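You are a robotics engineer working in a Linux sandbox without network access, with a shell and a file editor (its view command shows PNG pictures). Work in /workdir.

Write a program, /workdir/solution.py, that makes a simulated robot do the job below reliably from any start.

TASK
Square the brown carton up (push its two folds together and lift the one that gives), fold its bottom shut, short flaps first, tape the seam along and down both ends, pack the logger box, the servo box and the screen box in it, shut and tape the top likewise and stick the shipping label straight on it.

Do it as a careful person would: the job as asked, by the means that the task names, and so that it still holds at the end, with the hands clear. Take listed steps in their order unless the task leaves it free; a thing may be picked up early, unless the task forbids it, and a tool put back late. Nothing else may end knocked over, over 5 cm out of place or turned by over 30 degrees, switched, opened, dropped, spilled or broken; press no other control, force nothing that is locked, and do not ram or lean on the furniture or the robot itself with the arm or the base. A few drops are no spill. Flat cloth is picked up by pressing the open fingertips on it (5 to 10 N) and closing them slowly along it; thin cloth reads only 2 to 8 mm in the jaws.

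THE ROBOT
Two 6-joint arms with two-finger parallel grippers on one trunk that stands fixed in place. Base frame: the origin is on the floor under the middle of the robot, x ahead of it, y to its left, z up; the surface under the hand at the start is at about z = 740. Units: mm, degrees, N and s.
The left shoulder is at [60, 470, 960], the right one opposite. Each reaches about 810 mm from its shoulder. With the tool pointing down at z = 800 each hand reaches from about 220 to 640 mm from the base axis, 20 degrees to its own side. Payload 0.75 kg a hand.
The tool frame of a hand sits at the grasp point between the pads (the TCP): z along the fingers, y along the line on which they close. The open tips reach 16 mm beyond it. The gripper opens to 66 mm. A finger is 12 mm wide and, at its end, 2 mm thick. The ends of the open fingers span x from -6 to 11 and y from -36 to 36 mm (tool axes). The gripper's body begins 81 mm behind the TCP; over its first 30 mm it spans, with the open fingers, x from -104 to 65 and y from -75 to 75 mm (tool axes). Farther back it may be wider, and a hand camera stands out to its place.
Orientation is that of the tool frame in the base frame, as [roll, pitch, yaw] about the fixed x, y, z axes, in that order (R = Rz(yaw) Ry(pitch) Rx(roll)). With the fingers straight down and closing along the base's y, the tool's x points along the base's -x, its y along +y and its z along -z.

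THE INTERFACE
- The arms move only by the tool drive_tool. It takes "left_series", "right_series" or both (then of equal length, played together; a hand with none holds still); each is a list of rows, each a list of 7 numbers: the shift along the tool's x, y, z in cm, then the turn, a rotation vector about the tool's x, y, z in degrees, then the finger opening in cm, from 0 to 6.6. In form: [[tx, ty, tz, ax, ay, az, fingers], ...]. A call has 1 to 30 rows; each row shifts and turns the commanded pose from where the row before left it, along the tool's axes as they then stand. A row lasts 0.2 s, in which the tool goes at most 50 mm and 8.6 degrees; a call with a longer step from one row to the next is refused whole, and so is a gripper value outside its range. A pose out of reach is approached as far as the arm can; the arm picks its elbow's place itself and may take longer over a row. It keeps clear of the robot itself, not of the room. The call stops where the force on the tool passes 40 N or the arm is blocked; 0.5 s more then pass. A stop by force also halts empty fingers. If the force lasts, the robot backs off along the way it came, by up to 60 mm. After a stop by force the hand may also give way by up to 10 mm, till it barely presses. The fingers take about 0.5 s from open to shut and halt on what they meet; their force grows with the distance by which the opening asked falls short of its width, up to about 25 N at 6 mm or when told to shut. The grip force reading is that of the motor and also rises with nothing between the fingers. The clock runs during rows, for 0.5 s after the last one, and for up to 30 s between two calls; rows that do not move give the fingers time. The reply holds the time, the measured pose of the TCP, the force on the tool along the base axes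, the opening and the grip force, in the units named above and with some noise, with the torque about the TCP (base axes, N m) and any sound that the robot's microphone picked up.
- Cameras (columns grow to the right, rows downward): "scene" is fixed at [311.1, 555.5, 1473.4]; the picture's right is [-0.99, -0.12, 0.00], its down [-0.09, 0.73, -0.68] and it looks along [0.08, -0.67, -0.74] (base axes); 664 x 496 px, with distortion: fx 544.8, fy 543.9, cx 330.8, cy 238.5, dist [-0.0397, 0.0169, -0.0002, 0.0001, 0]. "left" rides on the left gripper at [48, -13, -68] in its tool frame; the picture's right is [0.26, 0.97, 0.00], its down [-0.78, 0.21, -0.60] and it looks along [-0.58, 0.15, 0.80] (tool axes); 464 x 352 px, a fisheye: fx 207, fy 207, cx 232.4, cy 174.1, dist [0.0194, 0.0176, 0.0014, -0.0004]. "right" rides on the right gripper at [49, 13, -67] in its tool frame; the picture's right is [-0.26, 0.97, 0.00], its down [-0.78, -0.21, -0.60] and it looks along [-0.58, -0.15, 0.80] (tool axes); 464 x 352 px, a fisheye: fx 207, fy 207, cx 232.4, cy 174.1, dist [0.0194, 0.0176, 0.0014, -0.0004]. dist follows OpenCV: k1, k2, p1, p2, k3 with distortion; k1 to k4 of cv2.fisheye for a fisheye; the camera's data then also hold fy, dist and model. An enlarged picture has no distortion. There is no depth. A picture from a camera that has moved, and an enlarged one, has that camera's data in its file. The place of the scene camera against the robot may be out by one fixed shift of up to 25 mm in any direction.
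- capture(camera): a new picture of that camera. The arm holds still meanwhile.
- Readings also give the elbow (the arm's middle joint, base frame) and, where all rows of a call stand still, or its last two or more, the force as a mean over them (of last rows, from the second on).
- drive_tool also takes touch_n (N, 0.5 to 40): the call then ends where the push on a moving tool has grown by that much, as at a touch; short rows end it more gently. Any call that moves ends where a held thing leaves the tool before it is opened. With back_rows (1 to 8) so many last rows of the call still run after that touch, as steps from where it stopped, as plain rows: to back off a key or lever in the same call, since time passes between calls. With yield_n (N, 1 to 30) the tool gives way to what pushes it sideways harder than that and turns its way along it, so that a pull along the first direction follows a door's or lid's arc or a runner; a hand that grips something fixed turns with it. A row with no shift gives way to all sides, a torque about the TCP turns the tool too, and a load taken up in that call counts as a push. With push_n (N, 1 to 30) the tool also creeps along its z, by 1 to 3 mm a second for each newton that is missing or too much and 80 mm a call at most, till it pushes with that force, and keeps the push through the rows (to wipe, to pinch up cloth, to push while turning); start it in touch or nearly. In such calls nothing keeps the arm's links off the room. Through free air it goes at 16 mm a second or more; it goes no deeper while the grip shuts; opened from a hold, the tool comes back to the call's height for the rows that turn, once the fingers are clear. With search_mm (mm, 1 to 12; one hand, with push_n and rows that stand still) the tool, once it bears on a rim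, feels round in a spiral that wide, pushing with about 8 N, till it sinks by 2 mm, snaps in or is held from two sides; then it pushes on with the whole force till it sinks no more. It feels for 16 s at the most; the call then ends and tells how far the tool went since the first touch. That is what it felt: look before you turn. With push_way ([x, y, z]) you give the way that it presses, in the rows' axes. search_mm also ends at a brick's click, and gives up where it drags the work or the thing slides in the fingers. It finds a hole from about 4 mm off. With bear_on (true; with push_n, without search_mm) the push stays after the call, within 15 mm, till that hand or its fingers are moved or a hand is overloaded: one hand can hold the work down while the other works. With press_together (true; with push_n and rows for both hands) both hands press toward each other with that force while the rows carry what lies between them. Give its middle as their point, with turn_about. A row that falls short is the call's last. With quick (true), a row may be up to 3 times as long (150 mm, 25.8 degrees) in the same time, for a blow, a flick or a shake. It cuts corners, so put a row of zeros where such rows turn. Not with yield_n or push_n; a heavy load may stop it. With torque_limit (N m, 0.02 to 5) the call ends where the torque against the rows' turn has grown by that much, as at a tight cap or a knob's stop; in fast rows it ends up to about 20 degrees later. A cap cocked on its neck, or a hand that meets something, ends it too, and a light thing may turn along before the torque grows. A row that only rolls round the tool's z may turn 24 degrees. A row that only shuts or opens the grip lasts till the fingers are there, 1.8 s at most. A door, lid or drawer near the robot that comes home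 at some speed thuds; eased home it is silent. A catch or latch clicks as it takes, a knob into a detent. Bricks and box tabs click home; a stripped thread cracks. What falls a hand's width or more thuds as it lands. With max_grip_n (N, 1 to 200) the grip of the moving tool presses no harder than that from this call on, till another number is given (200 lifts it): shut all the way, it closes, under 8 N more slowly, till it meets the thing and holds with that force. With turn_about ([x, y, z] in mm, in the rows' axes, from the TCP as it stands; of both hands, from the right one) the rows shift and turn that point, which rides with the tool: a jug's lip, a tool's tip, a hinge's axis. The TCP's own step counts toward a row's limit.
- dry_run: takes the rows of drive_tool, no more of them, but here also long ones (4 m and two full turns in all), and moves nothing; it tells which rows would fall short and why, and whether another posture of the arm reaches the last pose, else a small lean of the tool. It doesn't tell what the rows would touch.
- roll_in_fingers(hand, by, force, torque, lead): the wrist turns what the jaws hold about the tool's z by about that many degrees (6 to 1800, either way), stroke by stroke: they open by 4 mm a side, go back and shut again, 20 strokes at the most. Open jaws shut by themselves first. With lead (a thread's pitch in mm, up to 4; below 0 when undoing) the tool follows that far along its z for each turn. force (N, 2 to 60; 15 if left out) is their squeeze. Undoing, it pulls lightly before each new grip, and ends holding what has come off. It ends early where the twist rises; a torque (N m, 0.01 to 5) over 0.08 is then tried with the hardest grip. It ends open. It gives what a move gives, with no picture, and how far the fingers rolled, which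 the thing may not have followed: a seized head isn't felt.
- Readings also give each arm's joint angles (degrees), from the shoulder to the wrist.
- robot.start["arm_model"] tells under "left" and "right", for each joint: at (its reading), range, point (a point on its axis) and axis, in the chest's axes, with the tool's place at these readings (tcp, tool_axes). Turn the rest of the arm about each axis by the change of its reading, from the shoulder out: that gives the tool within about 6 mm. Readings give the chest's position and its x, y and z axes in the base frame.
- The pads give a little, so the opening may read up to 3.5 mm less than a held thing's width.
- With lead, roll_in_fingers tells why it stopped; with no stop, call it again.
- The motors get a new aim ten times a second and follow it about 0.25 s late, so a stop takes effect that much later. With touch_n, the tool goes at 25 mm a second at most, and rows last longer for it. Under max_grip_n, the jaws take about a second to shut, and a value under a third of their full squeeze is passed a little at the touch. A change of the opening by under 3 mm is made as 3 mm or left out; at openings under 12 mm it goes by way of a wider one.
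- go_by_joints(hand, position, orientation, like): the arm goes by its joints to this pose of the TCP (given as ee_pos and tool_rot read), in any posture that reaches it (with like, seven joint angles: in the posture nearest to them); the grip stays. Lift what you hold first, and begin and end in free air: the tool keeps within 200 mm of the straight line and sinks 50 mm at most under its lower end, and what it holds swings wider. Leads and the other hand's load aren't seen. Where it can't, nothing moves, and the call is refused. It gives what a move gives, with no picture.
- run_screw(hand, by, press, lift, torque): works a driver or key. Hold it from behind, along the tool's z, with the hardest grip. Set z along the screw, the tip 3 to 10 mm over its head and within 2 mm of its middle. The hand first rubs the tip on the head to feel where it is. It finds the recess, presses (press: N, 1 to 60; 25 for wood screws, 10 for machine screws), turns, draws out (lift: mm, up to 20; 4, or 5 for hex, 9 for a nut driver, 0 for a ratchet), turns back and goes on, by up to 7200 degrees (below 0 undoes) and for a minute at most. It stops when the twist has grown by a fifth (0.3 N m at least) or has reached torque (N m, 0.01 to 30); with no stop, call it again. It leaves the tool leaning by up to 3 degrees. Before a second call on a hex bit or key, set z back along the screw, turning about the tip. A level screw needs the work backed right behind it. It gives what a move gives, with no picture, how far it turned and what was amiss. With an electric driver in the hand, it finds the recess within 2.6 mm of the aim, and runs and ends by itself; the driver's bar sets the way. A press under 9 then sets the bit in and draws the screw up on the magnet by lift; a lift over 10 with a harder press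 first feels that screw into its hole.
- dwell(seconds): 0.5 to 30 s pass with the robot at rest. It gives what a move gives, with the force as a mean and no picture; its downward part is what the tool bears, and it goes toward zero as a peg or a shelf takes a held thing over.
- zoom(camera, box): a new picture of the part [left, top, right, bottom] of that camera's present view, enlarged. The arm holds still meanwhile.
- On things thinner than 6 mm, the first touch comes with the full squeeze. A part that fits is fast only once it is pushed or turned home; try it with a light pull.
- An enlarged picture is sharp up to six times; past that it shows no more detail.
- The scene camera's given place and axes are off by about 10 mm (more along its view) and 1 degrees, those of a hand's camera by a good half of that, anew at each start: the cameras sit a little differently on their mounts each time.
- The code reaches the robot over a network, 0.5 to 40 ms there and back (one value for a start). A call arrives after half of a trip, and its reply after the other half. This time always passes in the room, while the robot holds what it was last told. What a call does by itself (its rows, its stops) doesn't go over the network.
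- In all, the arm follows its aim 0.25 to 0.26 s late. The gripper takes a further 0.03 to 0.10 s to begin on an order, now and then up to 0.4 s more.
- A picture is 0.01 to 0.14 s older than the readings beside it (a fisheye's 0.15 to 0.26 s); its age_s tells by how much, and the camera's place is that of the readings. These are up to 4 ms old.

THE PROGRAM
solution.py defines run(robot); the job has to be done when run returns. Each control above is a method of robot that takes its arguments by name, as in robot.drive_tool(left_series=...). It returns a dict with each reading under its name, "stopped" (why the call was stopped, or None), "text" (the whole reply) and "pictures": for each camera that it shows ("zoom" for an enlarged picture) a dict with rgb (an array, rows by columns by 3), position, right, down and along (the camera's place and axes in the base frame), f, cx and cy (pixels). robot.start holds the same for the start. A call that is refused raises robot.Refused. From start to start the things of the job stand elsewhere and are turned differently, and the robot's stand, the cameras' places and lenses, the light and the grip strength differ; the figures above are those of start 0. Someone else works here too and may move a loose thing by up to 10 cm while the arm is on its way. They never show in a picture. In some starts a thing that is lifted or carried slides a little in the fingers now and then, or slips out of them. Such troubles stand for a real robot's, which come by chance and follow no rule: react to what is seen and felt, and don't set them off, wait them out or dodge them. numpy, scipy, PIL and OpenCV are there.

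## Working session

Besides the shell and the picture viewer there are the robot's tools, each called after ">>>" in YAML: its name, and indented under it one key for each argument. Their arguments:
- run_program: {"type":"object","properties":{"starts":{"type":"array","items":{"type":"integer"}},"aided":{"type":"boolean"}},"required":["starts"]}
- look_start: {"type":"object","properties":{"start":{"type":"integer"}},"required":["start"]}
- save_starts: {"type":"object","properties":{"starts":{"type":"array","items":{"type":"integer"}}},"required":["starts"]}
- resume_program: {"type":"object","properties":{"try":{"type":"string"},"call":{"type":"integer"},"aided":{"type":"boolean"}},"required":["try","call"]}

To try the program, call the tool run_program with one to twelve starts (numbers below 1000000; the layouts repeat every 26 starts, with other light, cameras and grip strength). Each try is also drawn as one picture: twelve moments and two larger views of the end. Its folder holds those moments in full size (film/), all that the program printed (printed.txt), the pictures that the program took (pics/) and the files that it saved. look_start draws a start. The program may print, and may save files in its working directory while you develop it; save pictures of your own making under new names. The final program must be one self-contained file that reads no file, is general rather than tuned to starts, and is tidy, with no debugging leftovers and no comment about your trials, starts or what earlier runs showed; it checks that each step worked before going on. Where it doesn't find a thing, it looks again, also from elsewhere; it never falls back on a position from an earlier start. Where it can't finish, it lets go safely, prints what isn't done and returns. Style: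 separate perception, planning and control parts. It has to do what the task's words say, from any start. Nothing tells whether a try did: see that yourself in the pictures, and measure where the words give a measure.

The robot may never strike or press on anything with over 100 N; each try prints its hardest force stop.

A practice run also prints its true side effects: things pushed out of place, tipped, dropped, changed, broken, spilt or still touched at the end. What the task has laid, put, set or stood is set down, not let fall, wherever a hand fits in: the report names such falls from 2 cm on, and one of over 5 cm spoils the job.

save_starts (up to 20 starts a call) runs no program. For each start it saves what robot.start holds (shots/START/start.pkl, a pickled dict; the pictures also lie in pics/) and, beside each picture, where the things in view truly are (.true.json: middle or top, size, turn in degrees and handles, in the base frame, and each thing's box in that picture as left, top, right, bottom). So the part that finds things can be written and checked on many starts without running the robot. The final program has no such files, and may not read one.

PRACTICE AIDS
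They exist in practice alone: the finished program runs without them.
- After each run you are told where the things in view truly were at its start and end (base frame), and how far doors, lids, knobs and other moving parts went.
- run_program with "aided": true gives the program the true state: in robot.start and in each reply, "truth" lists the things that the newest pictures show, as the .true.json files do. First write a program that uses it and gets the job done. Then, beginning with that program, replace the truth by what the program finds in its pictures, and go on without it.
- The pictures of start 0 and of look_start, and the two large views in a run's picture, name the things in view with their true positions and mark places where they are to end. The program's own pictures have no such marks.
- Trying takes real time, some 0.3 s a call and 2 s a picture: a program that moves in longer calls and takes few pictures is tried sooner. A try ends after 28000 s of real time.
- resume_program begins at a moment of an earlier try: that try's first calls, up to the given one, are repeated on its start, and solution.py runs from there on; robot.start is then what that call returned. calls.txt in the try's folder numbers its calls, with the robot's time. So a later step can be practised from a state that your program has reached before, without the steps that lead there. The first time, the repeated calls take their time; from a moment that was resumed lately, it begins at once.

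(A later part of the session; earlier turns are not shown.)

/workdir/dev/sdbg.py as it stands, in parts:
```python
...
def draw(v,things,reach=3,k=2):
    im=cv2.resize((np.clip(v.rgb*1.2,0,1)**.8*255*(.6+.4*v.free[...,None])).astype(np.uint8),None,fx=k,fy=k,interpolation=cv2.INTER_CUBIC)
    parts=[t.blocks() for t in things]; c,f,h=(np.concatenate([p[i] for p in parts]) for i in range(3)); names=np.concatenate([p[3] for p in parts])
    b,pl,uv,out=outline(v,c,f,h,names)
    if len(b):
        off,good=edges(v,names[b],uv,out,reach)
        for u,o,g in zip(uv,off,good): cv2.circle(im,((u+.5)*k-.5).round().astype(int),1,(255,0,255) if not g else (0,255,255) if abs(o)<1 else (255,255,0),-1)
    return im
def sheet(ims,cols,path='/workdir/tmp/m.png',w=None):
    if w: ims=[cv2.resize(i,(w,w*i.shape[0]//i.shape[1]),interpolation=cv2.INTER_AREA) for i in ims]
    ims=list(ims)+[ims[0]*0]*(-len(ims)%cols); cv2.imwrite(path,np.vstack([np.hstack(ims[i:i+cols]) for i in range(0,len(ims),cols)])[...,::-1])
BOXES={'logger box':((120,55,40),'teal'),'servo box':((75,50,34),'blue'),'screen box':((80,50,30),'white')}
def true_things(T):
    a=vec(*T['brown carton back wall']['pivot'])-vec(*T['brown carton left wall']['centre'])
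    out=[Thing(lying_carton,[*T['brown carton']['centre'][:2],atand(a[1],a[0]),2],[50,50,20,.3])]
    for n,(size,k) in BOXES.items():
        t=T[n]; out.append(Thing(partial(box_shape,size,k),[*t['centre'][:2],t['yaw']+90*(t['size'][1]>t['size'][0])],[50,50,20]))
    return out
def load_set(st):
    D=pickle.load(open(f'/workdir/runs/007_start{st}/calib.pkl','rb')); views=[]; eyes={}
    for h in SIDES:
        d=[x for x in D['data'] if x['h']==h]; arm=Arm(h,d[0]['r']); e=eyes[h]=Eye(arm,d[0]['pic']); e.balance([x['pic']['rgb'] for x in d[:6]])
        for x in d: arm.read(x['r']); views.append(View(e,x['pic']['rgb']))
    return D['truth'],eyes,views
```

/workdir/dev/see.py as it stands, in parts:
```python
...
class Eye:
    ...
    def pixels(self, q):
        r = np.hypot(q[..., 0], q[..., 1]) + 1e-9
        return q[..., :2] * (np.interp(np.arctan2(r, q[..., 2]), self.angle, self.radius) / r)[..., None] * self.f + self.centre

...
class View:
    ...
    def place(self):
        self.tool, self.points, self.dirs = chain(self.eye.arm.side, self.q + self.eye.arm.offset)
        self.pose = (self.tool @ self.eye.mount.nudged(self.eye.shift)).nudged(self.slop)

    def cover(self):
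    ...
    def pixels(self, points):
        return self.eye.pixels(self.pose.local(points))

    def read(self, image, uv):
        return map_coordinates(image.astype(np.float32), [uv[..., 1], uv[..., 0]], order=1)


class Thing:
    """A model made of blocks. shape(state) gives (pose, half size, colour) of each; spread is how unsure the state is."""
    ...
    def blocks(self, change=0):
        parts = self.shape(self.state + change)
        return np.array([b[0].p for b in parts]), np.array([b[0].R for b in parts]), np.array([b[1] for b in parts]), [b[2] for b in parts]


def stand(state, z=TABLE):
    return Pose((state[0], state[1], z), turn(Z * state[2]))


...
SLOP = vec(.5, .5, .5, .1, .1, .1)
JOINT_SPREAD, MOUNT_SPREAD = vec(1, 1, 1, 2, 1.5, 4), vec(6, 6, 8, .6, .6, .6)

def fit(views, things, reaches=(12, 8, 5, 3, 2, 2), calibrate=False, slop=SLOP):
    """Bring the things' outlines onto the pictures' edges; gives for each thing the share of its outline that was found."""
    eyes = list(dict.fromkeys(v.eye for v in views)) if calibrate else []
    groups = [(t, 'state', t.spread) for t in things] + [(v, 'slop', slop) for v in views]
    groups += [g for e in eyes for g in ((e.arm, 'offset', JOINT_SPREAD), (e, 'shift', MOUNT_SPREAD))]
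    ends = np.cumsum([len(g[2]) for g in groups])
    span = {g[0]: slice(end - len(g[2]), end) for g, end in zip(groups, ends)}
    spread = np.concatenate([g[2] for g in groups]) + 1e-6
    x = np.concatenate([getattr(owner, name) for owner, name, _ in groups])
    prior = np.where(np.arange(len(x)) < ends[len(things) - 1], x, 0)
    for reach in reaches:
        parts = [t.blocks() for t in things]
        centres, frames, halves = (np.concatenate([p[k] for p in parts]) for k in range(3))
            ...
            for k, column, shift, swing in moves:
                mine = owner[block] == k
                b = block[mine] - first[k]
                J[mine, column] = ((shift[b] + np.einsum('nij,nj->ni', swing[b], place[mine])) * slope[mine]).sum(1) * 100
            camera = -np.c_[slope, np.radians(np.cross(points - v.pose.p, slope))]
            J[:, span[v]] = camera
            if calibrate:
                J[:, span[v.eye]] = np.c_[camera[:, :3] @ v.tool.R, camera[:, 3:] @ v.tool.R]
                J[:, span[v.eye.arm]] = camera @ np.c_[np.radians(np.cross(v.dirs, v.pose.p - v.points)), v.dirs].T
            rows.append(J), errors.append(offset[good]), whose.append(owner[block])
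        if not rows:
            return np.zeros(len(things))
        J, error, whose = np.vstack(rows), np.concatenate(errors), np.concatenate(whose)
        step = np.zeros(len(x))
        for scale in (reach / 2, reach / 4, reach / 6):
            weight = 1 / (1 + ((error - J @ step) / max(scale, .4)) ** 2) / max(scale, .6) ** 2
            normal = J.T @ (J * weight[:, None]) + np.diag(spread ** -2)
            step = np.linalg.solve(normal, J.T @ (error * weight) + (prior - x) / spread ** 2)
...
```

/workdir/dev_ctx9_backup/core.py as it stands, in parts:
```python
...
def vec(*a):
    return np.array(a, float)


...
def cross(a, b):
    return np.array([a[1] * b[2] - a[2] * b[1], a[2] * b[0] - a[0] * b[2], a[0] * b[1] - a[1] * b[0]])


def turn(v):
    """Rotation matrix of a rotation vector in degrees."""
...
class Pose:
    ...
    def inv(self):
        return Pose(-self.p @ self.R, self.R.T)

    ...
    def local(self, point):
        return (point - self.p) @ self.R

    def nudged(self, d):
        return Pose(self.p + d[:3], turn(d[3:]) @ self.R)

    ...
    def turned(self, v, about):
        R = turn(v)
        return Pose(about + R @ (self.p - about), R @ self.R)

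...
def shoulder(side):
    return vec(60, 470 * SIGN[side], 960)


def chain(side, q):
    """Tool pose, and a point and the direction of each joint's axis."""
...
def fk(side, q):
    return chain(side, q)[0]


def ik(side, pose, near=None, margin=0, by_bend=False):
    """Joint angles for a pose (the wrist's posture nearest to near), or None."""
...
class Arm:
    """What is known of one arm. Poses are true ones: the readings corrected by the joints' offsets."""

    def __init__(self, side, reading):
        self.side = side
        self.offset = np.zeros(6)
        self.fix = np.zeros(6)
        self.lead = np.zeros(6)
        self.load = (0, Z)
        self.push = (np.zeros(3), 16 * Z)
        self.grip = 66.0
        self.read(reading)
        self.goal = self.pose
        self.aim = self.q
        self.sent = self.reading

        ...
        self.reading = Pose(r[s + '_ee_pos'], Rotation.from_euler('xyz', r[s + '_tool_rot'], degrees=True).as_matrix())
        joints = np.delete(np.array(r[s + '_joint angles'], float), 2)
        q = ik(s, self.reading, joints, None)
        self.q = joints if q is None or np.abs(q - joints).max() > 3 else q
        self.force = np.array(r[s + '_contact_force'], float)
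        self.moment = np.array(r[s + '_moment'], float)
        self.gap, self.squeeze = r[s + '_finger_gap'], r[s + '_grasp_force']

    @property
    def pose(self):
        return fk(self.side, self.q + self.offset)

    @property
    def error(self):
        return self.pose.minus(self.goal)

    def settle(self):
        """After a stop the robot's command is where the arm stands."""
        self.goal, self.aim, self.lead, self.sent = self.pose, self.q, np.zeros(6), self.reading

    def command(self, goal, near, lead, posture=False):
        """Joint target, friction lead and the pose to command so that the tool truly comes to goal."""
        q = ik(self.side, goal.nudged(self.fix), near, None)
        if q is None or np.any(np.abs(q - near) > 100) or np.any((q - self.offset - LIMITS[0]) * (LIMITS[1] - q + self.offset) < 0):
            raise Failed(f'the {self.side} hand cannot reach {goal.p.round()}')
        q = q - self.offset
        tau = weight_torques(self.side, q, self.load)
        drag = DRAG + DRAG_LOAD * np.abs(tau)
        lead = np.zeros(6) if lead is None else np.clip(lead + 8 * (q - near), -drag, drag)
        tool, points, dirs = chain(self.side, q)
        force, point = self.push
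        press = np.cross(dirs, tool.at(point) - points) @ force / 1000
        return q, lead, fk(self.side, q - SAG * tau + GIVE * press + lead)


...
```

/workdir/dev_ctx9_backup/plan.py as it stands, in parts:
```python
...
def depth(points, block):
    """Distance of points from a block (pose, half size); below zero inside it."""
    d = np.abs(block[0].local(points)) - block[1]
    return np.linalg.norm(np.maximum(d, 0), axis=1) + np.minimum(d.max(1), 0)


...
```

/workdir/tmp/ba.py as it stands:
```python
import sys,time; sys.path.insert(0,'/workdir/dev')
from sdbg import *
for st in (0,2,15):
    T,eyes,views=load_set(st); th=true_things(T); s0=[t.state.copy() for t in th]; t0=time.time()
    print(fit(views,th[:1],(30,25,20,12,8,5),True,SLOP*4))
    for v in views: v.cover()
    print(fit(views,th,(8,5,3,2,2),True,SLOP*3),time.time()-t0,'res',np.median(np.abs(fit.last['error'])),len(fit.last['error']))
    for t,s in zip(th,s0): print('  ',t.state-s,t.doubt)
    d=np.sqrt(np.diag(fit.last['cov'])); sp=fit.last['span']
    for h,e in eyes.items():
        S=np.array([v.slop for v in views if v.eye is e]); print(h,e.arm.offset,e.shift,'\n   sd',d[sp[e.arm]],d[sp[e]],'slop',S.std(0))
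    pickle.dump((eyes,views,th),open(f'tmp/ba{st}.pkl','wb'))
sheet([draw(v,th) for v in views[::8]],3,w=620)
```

```bash
cd /workdir; python - <<'E'
s=open('dev/core.py').read()
s=s.replace("""        self.offset = np.zeros(6)
        self.fix""","""        self.errors = np.zeros(11)
        self.fix""")
s=s.replace('''    @property
    def pose(self):
        return fk(self.side, self.q + self.offset)
''','''    @property
    def offset(self):
        return self.errors[:6]

    @property
    def base(self):
        return Pose().turned(vec(*self.errors[9:], 0), shoulder(self.side)) + self.errors[6:9]

    @property
    def pose(self):
        return self.base @ fk(self.side, self.q + self.offset)
''')
s=s.replace("q = ik(self.side, goal.nudged(self.fix), near, None)","q = ik(self.side, self.base.inv() @ goal.nudged(self.fix), near, None)")
s=s.replace("if q is None or np.any(np.abs(q - near) > 100) or","if q is None or np.abs(q - near).max() > (100 if abs(q[4]) > 15 else 200) or")
s=s.replace("Poses are true ones: the readings corrected by the joints' offsets.","Poses are true ones: the readings corrected by the errors of its joints and of its base.")
open('dev/core.py','w').write(s)
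s=open('dev/see.py').read()
s=s.replace("""        self.tool, self.points, self.dirs = chain(self.eye.arm.side, self.q + self.eye.arm.offset)
""","""        arm = self.eye.arm
        tool, points, dirs = chain(arm.side, self.q + arm.offset)
        self.tool, self.points, self.dirs = arm.base @ tool, points[[0, 1, 2, 3, 4, 5, 0, 0]], np.vstack([dirs, X, Y])
""")
s=s.replace("JOINT_SPREAD, MOUNT_SPREAD = vec(1, 1, 1, 2, 1.5, 4)","ARM_SPREAD, MOUNT_SPREAD = vec(.6, .6, .6, 2, 1.2, 4, 2.5, 2.5, 2.5, .5, .5)").replace("(e.arm, 'offset', JOINT_SPREAD)","(e.arm, 'errors', ARM_SPREAD)")
s=s.replace("""                J[:, span[v.eye.arm]] = camera @ np.c_[np.radians(np.cross(v.dirs, v.pose.p - v.points)), v.dirs].T
""","""                turns = camera @ np.c_[np.radians(np.cross(v.dirs, v.pose.p - v.points)), v.dirs].T
                J[:, span[v.eye.arm]] = np.c_[turns[:, :6], camera[:, :3], turns[:, 6:]]
""")
open('dev/see.py','w').write(s)
s=open('tmp/ba.py').read().replace("e.arm.offset","e.arm.errors").replace("SLOP*3","SLOP*1.5"); open('tmp/ba.py','w').write(s)
E
python tmp/ba.py; cat > tmp/fi.py <<'E'
import sys; sys.path.insert(0,'/workdir/dev')
from sdbg import *
ims=[]
for st in (0,2,15):
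    eyes,views,th=pickle.load(open(f'tmp/ba{st}.pkl','rb'))
    for h,e in eyes.items():
        im=np.percentile([v.rgb for v in views if v.eye is e],70,axis=0); M=e.mount.nudged(e.shift)
        for s in (1,-1):
            P=np.array([(x,s*y,16) for x in (-3.5,8.5) for y in (33,35)],float); uv=e.pixels(M.local(P)); c=uv.mean(0).round().astype(int); k=6
            a=cv2.resize((np.clip(im[c[1]-20:c[1]+20,c[0]-20:c[0]+20]*1.3,0,1)**.6*255).astype(np.uint8),None,fx=k,fy=k,interpolation=cv2.INTER_CUBIC)
            for u in uv: cv2.circle(a,((u-c+20.5)*k-.5).round().astype(int),2,(255,0,255),-1)
            ims.append(a)
sheet(ims,4)
E
python tmp/fi.py
```

```text
[0.96]
[0.95 0.84 0.66 0.76] 4.742614984512329 res 0.19117090058884262 5960
   [-1.27 -3.05 -0.38  0.78] [1.9  2.03 0.21 0.05]
   [-0.58 -4.49 -0.24] [1.98 2.47 0.26]
   [-1.97 -5.17 -0.63] [2.04 2.62 0.37]
   [-0.47 -4.09 -0.8 ] [1.9  2.42 0.25]
left [-0.23  0.24 -0.15  1.43 -0.39 -4.51 -0.24  0.23 -0.63 -0.25 -0.  ] [  3.41  -2.23 -12.36   0.02  -0.45   0.12] 
   sd [0.21 0.3  0.21 0.08 0.1  0.6  2.36 1.86 1.23 0.2  0.14] [0.29 0.59 0.69 0.05 0.04 0.59] slop [0.28 0.34 0.32 0.06 0.07 0.09]
right [-0.44 -0.05  0.3   0.22  1.01  3.95  0.24 -0.19 -1.9   0.   -0.35] [ -1.06  -1.85 -14.49  -0.46  -0.58   0.11] 
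   sd [0.22 0.25 0.17 0.09 0.11 0.6  2.36 1.86 1.   0.15 0.16] [0.31 0.56 0.7  0.06 0.05 0.59] slop [0.48 0.27 0.32 0.07 0.05 0.1 ]
[0.98]
[0.98 0.78 0.83 0.68] 4.750447750091553 res 0.159037434998925 5987
   [1.08 2.29 0.23 0.74] [1.91 2.15 0.21 0.05]
   [-1.14  1.33 -0.02] [2.07 2.56 0.41]
   [-0.43  1.34 -0.11] [1.94 2.15 0.27]
   [0.55 2.52 0.43] [1.91 2.59 0.26]
left [ 0.59  0.25 -0.1  -2.66 -0.19 -0.37 -1.01 -0.05 -2.   -0.29  0.14] [ 1.9  -3.22 -3.24 -0.3  -0.45  0.03] 
   sd [0.21 0.35 0.24 0.11 0.11 0.61 2.36 1.87 1.37 0.25 0.17] [0.37 0.57 0.76 0.06 0.06 0.59] slop [0.42 0.3  0.4  0.08 0.06 0.07]
right [-0.37  0.29  0.16  1.38 -0.41 -1.33  1.01  0.04  0.45  0.21 -0.24] [ 1.13 -4.43 -0.36 -0.32  0.09 -0.01] 
   sd [0.22 0.22 0.15 0.07 0.1  0.6  2.37 1.87 1.   0.12 0.14] [0.3  0.59 0.67 0.05 0.05 0.59] slop [0.46 0.43 0.42 0.07 0.05 0.09]
[0.97]
[0.97 0.72 0.9  0.82] 4.842386484146118 res 0.17121118978186303 6341
   [-1.65  0.7   0.13  0.62] [1.91 2.19 0.21 0.05]
   [-2.73  0.4   0.56] [2.11 2.14 0.26]
   [-2.19  1.14 -0.64] [1.94 2.63 0.31]
   [-1.14  0.88 -0.22] [1.92 2.63 0.31]
left [-0.59 -0.24 -0.36  1.2   1.28  2.77  0.95  1.05 -2.88 -0.47  0.69] [ 5.31 -6.28 -3.15 -0.36 -0.2  -0.03] 
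   sd [0.21 0.31 0.19 0.09 0.11 0.61 2.36 1.87 1.29 0.22 0.16] [0.37 0.63 0.78 0.06 0.05 0.59] slop [0.34 0.3  0.4  0.08 0.05 0.09]
right [ 0.3   0.18  0.19 -0.4  -0.52 -2.75 -0.94 -1.06  1.    0.12 -0.11] [-6.6  -4.56 11.54 -0.29 -0.56 -0.05] 
   sd [0.22 0.24 0.14 0.09 0.1  0.6  2.36 1.87 0.97 0.15 0.18] [0.29 0.5  0.68 0.05 0.05 0.59] slop [0.38 0.4  0.39 0.07 0.05 0.08]
```

View /workdir/tmp/m.png

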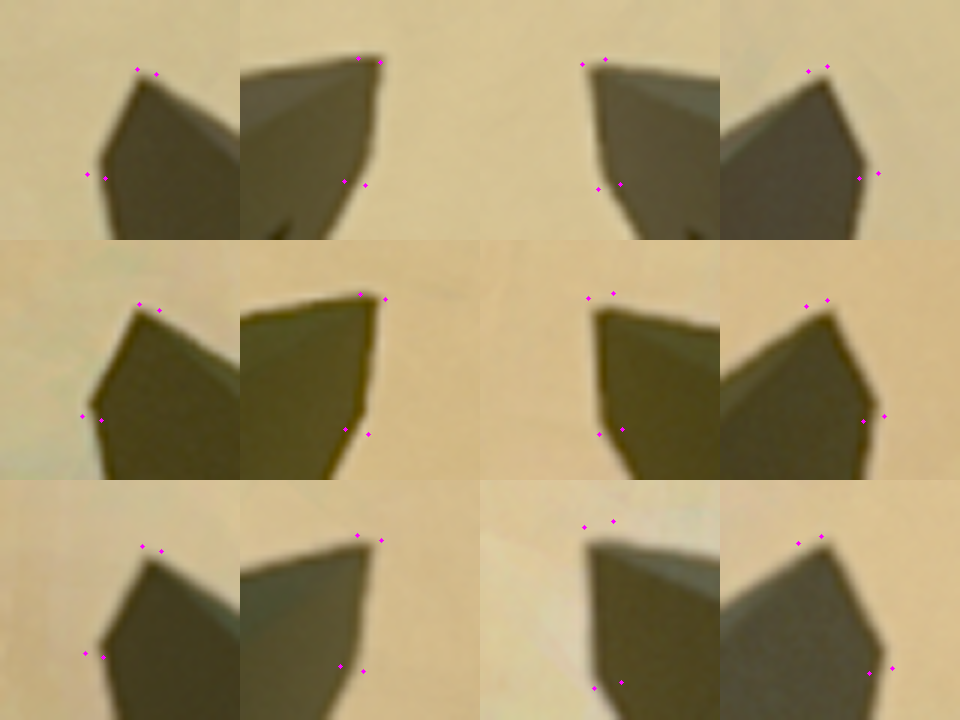

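```bash
cd /workdir
cat >> dev/see.py <<'E'


ROLLER = vec(142, -51, 0)
GUN_PARTS = [(Pose((-88, -17, 0)), vec(65, 10, 20), 'roll')] + [
    (Pose((38, 7.5, 0), turn(Z * a)), vec(54.5, 10.8, 25), 'roll') for a in np.arange(0, 180, 22.5)] + [(Pose(ROLLER), vec(11, 11, 25), 'dark')]


def gun_shape(state):
    return [(stand(state, TABLE + 29) @ pose, half, colour) for pose, half, colour in GUN_PARTS]


def label_shape(state):
    frame = stand(state, TABLE + 75)
    return [(frame, vec(57, 38, .3), 'white'), (frame @ Pose((26, 0, -38)), vec(59, 60, 37), 'dark')]


GRID = np.stack(np.meshgrid(np.arange(60, 820, 4.), np.arange(-760, 760, 4.), indexing='ij'), -1)


def search(views, thing, level, turns, taken=()):
    """Likely states of a thing, best first, from where its colour fills all views at that height."""
    centres, frames, halves, names = Thing(thing.shape, np.r_[0, 0, 0, thing.state[3:]], thing.spread).blocks()
    points = np.dstack([GRID, np.full(GRID.shape[:2], level)])
    hits, seen = np.zeros((2, *GRID.shape[:2]), np.float32)
    for v in views:
        uv = v.pixels(points)
        free = v.read(v.free, uv)
        hits += free * v.read(cv2.morphologyEx(v.masks[names[0]].astype(np.uint8), cv2.MORPH_CLOSE, np.ones((5, 5))), uv)
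        seen += free
    filled = (hits / (seen + .3)) ** 2
    for block in taken:
        filled[depth(points.reshape(-1, 3), block).reshape(filled.shape) < 4] = 0
    corners = centres[:, None] + np.einsum('bij,bkj->bki', frames, halves[:, None] * np.array(list(np.ndindex(2, 2, 2))) * 2 - halves[:, None])
    corners, found = corners[np.array(names) == names[0]], []
    size = int(np.abs(corners[..., :2]).max() * 1.5 / 4) + 8
    for angle in turns:
        inside = np.zeros((2 * size + 1,) * 2, np.uint8)
        for part in corners @ turn(Z * angle).T:
            cv2.fillConvexPoly(inside, cv2.convexHull(np.int32(np.round(part[:, 1::-1] / 4 + size))), 1)
        rim = cv2.dilate(inside, np.ones((9, 9))) - inside
        score = cv2.filter2D(filled, -1, inside / inside.sum() - rim / rim.sum(), borderType=cv2.BORDER_CONSTANT)
        at = np.unravel_index(score.argmax(), score.shape)
        found.append((score[at], np.r_[GRID[at], angle, thing.state[3:]]))
    return sorted(found, key=lambda f: -f[0])
E
cat > tmp/se.py <<'E'
import sys,time; sys.path.insert(0,'/workdir/dev')
from sdbg import *
ims=[]
for st in (0,2,15):
    T,eyes,views=load_set(st); tt=true_things(T); views=views[1:9]+views[23:31]; t0=time.time()
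    c=Thing(lying_carton,[0,0,0,2.7],[50,50,20,.1]); f=search(views,c,746,range(-150,-29,5)); print(f[0],tt[0].state); c.state=f[0][1]
    print(fit(views,[c],(30,25,20,12,8,5,3),True,SLOP*2),c.state)
    for v in views: v.cover()
    lab=Thing(label_shape,[0,0,0],[20,20,10]); gun=Thing(gun_shape,[0,0,0],[20,20,10]); th=[c]
    for t,z,turns,tr in [(lab,815,range(-60,61,10),T['shipping label']),(gun,788,range(0,360,10),T['red tape gun'])]+[(t,740+BOXES[n][0][2]-2,range(0,180,10),T[n]) for t,n in zip(tt[1:],BOXES)]:
        t.spread=vec(20,20,10); f=search(views,t,z,turns,[(stand(lab.state,777),vec(90,70,40))] if t is not lab else []); t.state=f[0][1].copy(); th.append(t)
        print(tr['name'],round(f[0][0],2),f[0][1],fit(views,[t],(6,4,3,2),False,SLOP*.01),t.state,tr['centre'],tr['yaw'])
    print(fit(views,th,(3,2,2),True),time.time()-t0)
    for h,e in eyes.items(): print(h,e.arm.errors,e.shift)
    ims+=[draw(v,th,k=3) for v in views[9:16:4]]
sheet(ims,3,w=640)
E
python tmp/se.py
```

```text
(np.float32(0.7493832), array([316. , -40. , -90. ,   2.7])) [324.   -44.   -94.47   2.  ]
[0.96] [322.23 -47.   -94.79   2.7 ]
shipping label 0.39 [128. 720.   0.] [0.29] [119.59 738.02  -1.91] [539.0, -321.0, 815.0] -87.0
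red tape gun 0.39 [ 464. -484.  120.] [0.11] [ 451.51 -469.01  121.65] [458.0, -501.0, 769.0] 3.0
logger box 0.41 [516.  88.  60.] [0.67] [540.92 137.    62.92] [542.0, 143.0, 760.0] -27.0
servo box 0.36 [ 572. -180.   50.] [0.3] [ 575.6  -177.79   50.16] [605.0, -196.0, 757.0] 141.0
screen box 0.66 [516. -36.  70.] [0.68] [519.12 -35.26  73.69] [520.0, -31.0, 755.0] 75.0
[0.96 0.25 0.15 0.79 0.3  0.78] 3.4513046741485596
left [-0.31 -0.1  -0.08  1.42 -0.28 -4.6  -0.04  0.32 -2.62 -0.13  0.09] [  3.41  -2.31 -12.77  -0.02  -0.45   0.13]
right [-0.42  0.02  0.24  0.2   0.85  3.96  0.13 -0.57 -1.83  0.17 -0.34] [ -1.93  -2.48 -13.81  -0.55  -0.45   0.11]
(np.float32(0.8395994), array([ 376. , -112. ,  -85. ,    2.7])) [ 377.   -108.    -84.35    2.  ]
[0.98] [ 377.72 -106.16  -83.98    2.66]
shipping label 0.61 [ 632. -344.   10.] [0.74] [ 629.99 -342.5     6.33] [630.0, -346.0, 815.0] -84.0
red tape gun 0.39 [ 496. -504.  130.] [0.41] [ 504.65 -533.56  131.17] [432.0, -519.0, 769.0] -2.0
logger box 0.46 [528. 156. 100.] [0.42] [550.54 182.42 100.57] [562.0, 185.0, 760.0] 179.0
servo box 0.38 [380.  72. 110.] [0.79] [379.58  85.42 106.79] [381.0, 85.0, 757.0] -163.0
screen box 0.79 [580. -80. 170.] [0.68] [583.9  -82.14 165.45] [584.0, -85.0, 755.0] -15.0
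[0.98 0.74 0.45 0.85 0.86 0.69] 3.730074167251587
left [ 0.64  0.15  0.08 -2.69 -0.21 -0.25 -1.04  0.04 -1.22 -0.29  0.21] [ 2.02 -3.75 -2.86 -0.44 -0.47  0.04]
right [-0.27  0.1   0.15  1.48 -0.24 -1.28  0.95 -0.16 -0.75  0.16 -0.25] [ 0.89 -4.17 -0.17 -0.26  0.1   0.  ]
(np.float32(0.78730935), array([428. , -64. , -95. ,   2.7])) [415. -55. -90.   2.]
[0.97] [411.09 -55.55 -89.59   2.65]
shipping label 0.76 [ 628. -276.    0.] [0.8] [ 626.29 -277.93    0.58] [630.0, -280.0, 815.0] -90.0
red tape gun 0.41 [ 500. -412.  140.] [0.15] [ 497.18 -409.7   139.01] [449.0, -446.0, 769.0] 10.0
logger box 0.42 [384. 160.  30.] [0.15] [390.37 163.75  31.19] [383.0, 202.0, 760.0] 121.0
servo box 0.4 [580.  44. 100.] [0.21] [590.39  50.65  96.35] [609.0, 54.0, 757.0] 152.0
screen box 0.68 [600. -80.  90.] [0.78] [602.71 -80.79  96.18] [606.0, -82.0, 755.0] 96.0
[0.96 0.86 0.15 0.17 0.23 0.81] 3.837655782699585
left [-0.4  -0.28 -0.11  1.26  1.16  3.04  0.68  1.06 -4.17 -0.59  0.43] [ 4.84 -6.13 -2.69 -0.31 -0.13 -0.03]
right [ 0.3   0.49  0.25 -0.39 -0.55 -2.88 -0.72 -1.07 -0.88  0.4  -0.11] [-5.22 -4.4   8.56 -0.25 -0.64 -0.06]
```

View /workdir/tmp/m.png

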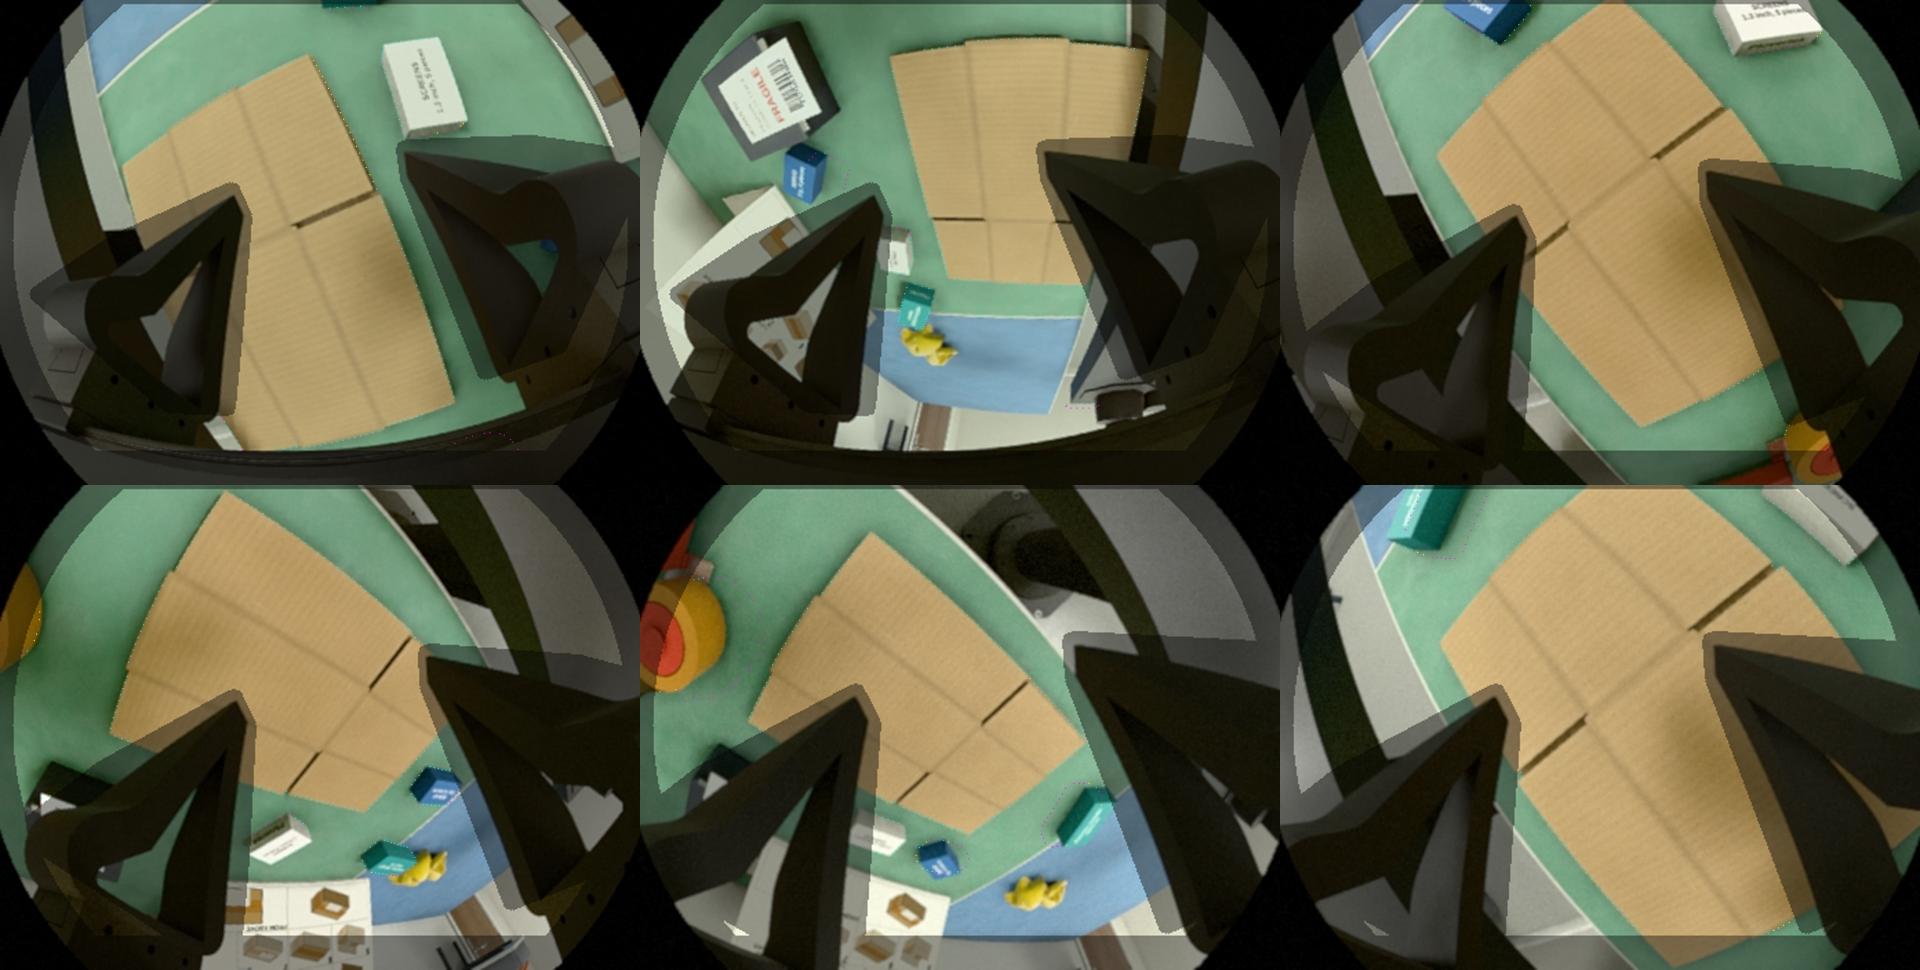

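```bash
cd /workdir; cat >> dev/sdbg.py <<'E'
PAL=dict(mat=(0,90,0),dark=(40,40,40),card=(200,150,90),teal=(0,255,255),blue=(0,0,255),white=(255,255,255),roll=(255,120,0),red=(255,0,0))
def classes(v):
    im=np.full(v.rgb.shape,110,np.uint8)
    for k,c in PAL.items():
        if k in v.masks: im[v.masks[k]]=c
    return np.hstack([(np.clip(v.rgb*1.2,0,1)*255).astype(np.uint8),im])
E
cat > tmp/cl.py <<'E'
import sys,time; sys.path.insert(0,'/workdir/dev')
from sdbg import *
ims=[]
for st in (0,2,15):
    T,eyes,views=load_set(st); print([e.gain for e in eyes.values()])
    ims+=[classes(views[k]) for k in (2,27)]
sheet(ims,2)
E
python tmp/cl.py
```

```text
[array([0.65, 0.72, 0.68]), array([0.71, 0.78, 0.73])]
[array([0.78, 0.83, 0.88]), array([0.89, 0.94, 1.  ])]
[array([0.84, 0.88, 0.87]), array([0.84, 0.9 , 0.93])]
```

View /workdir/tmp/m.png

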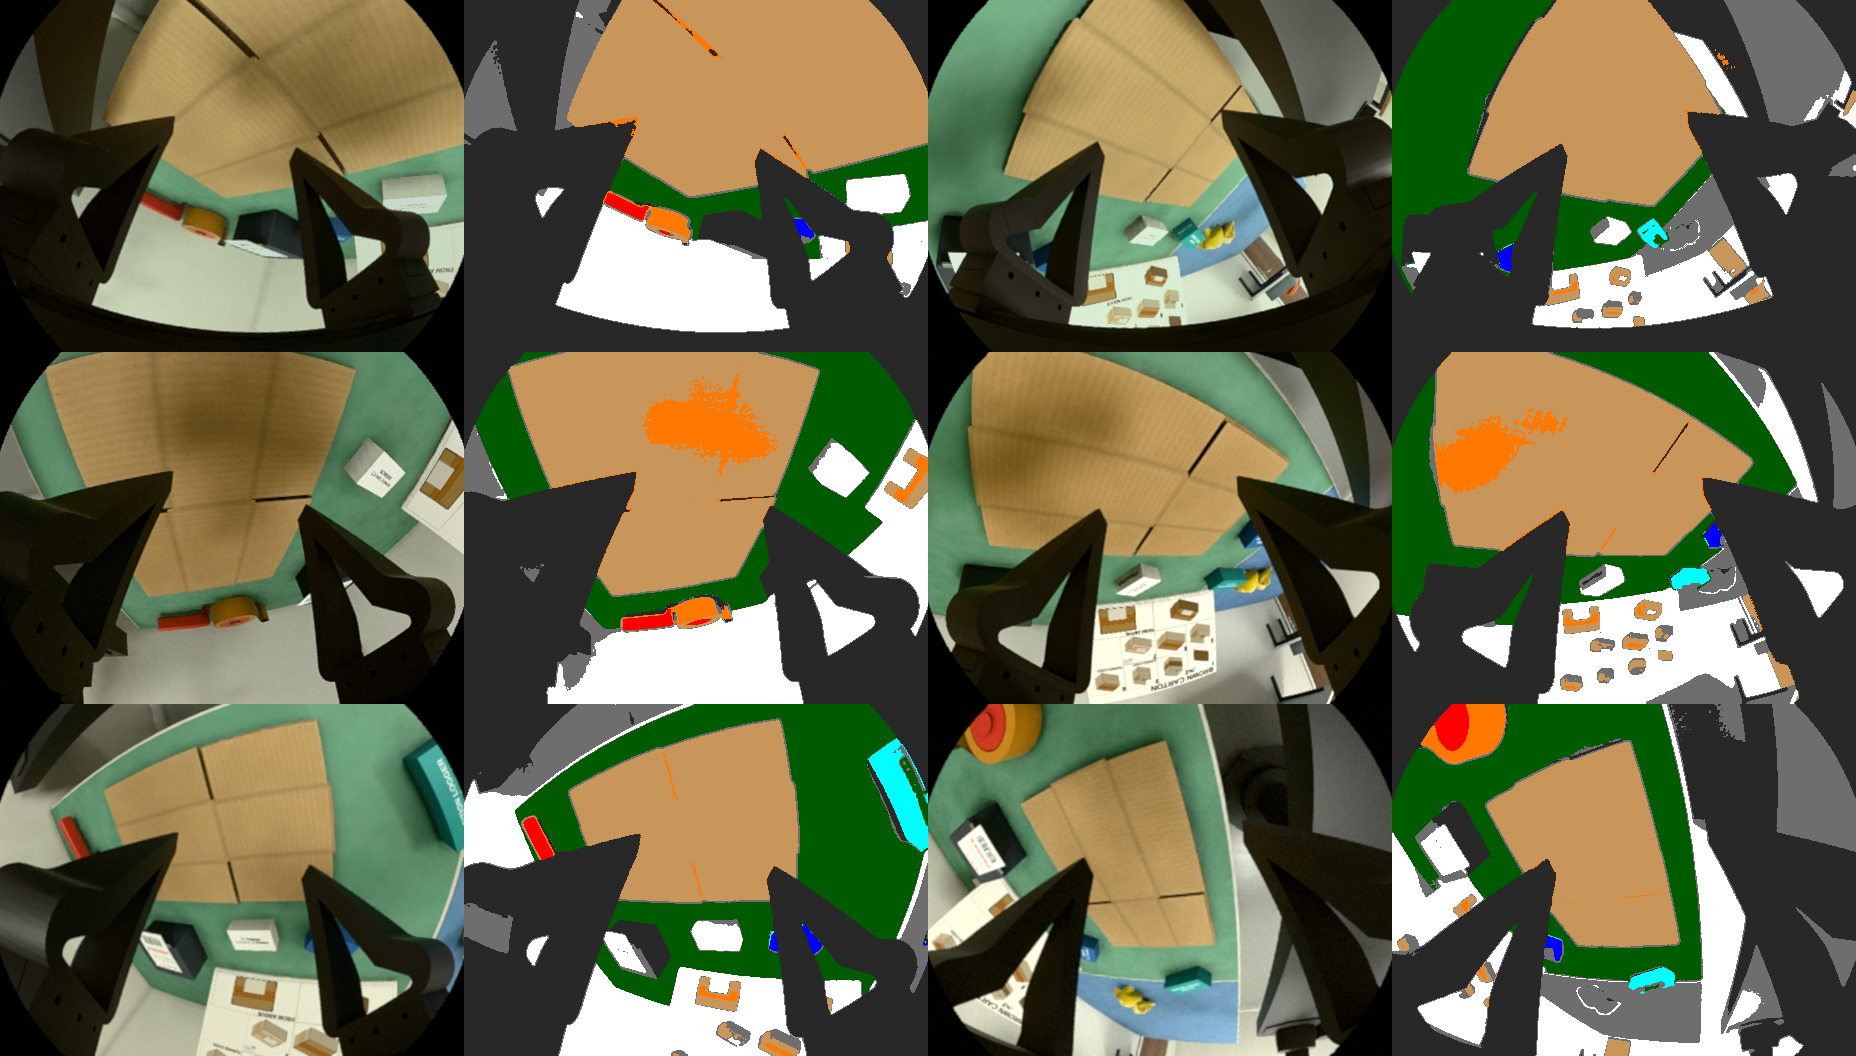

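```bash
cd /workdir; sed -i 's/^    for block in taken:/    search.last = filled\n    for block in taken:/' dev/see.py; cat > tmp/se2.py <<'E'
import sys,time; sys.path.insert(0,'/workdir/dev')
from sdbg import *
ims=[]
for st in (0,15):
    eyes,views,tt=pickle.load(open(f'tmp/ba{st}.pkl','rb')); views=views[1:9]+views[23:31]
    lab=Thing(label_shape,[0,0,0],[20,20,10]); gun=Thing(gun_shape,[0,0,0],[20,20,10])
    for t,z in [(lab,815),(gun,788),(tt[1],778),(tt[2],772)]:
        f=search(views,t,z,range(0,360,10)); print(t.state,f[0]); ims.append(cv2.resize((np.dstack([search.last]*3)*255).astype(np.uint8),None,fx=2,fy=2))
sheet(ims,2)
E
python tmp/se2.py
```

```text
[0. 0. 0.] (np.float32(0.37524137), array([780., 212., 270.]))
[0. 0. 0.] (np.float32(0.3831669), array([ 464., -484.,  120.]))
[541.42 138.51  62.76] (np.float32(0.41680464), array([516.,  88.,  60.]))
[ 603.03 -201.17  230.37] (np.float32(0.36617354), array([ 572., -180.,   50.]))
[0. 0. 0.] (np.float32(0.7556864), array([ 628., -276.,    0.]))
[0. 0. 0.] (np.float32(0.4194777), array([ 500., -412.,  140.]))
[380.27 202.4  211.56] (np.float32(0.40938368), array([388., 160.,  30.]))
[606.81  55.14 241.36] (np.float32(0.41221198), array([580.,  44., 100.]))
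```

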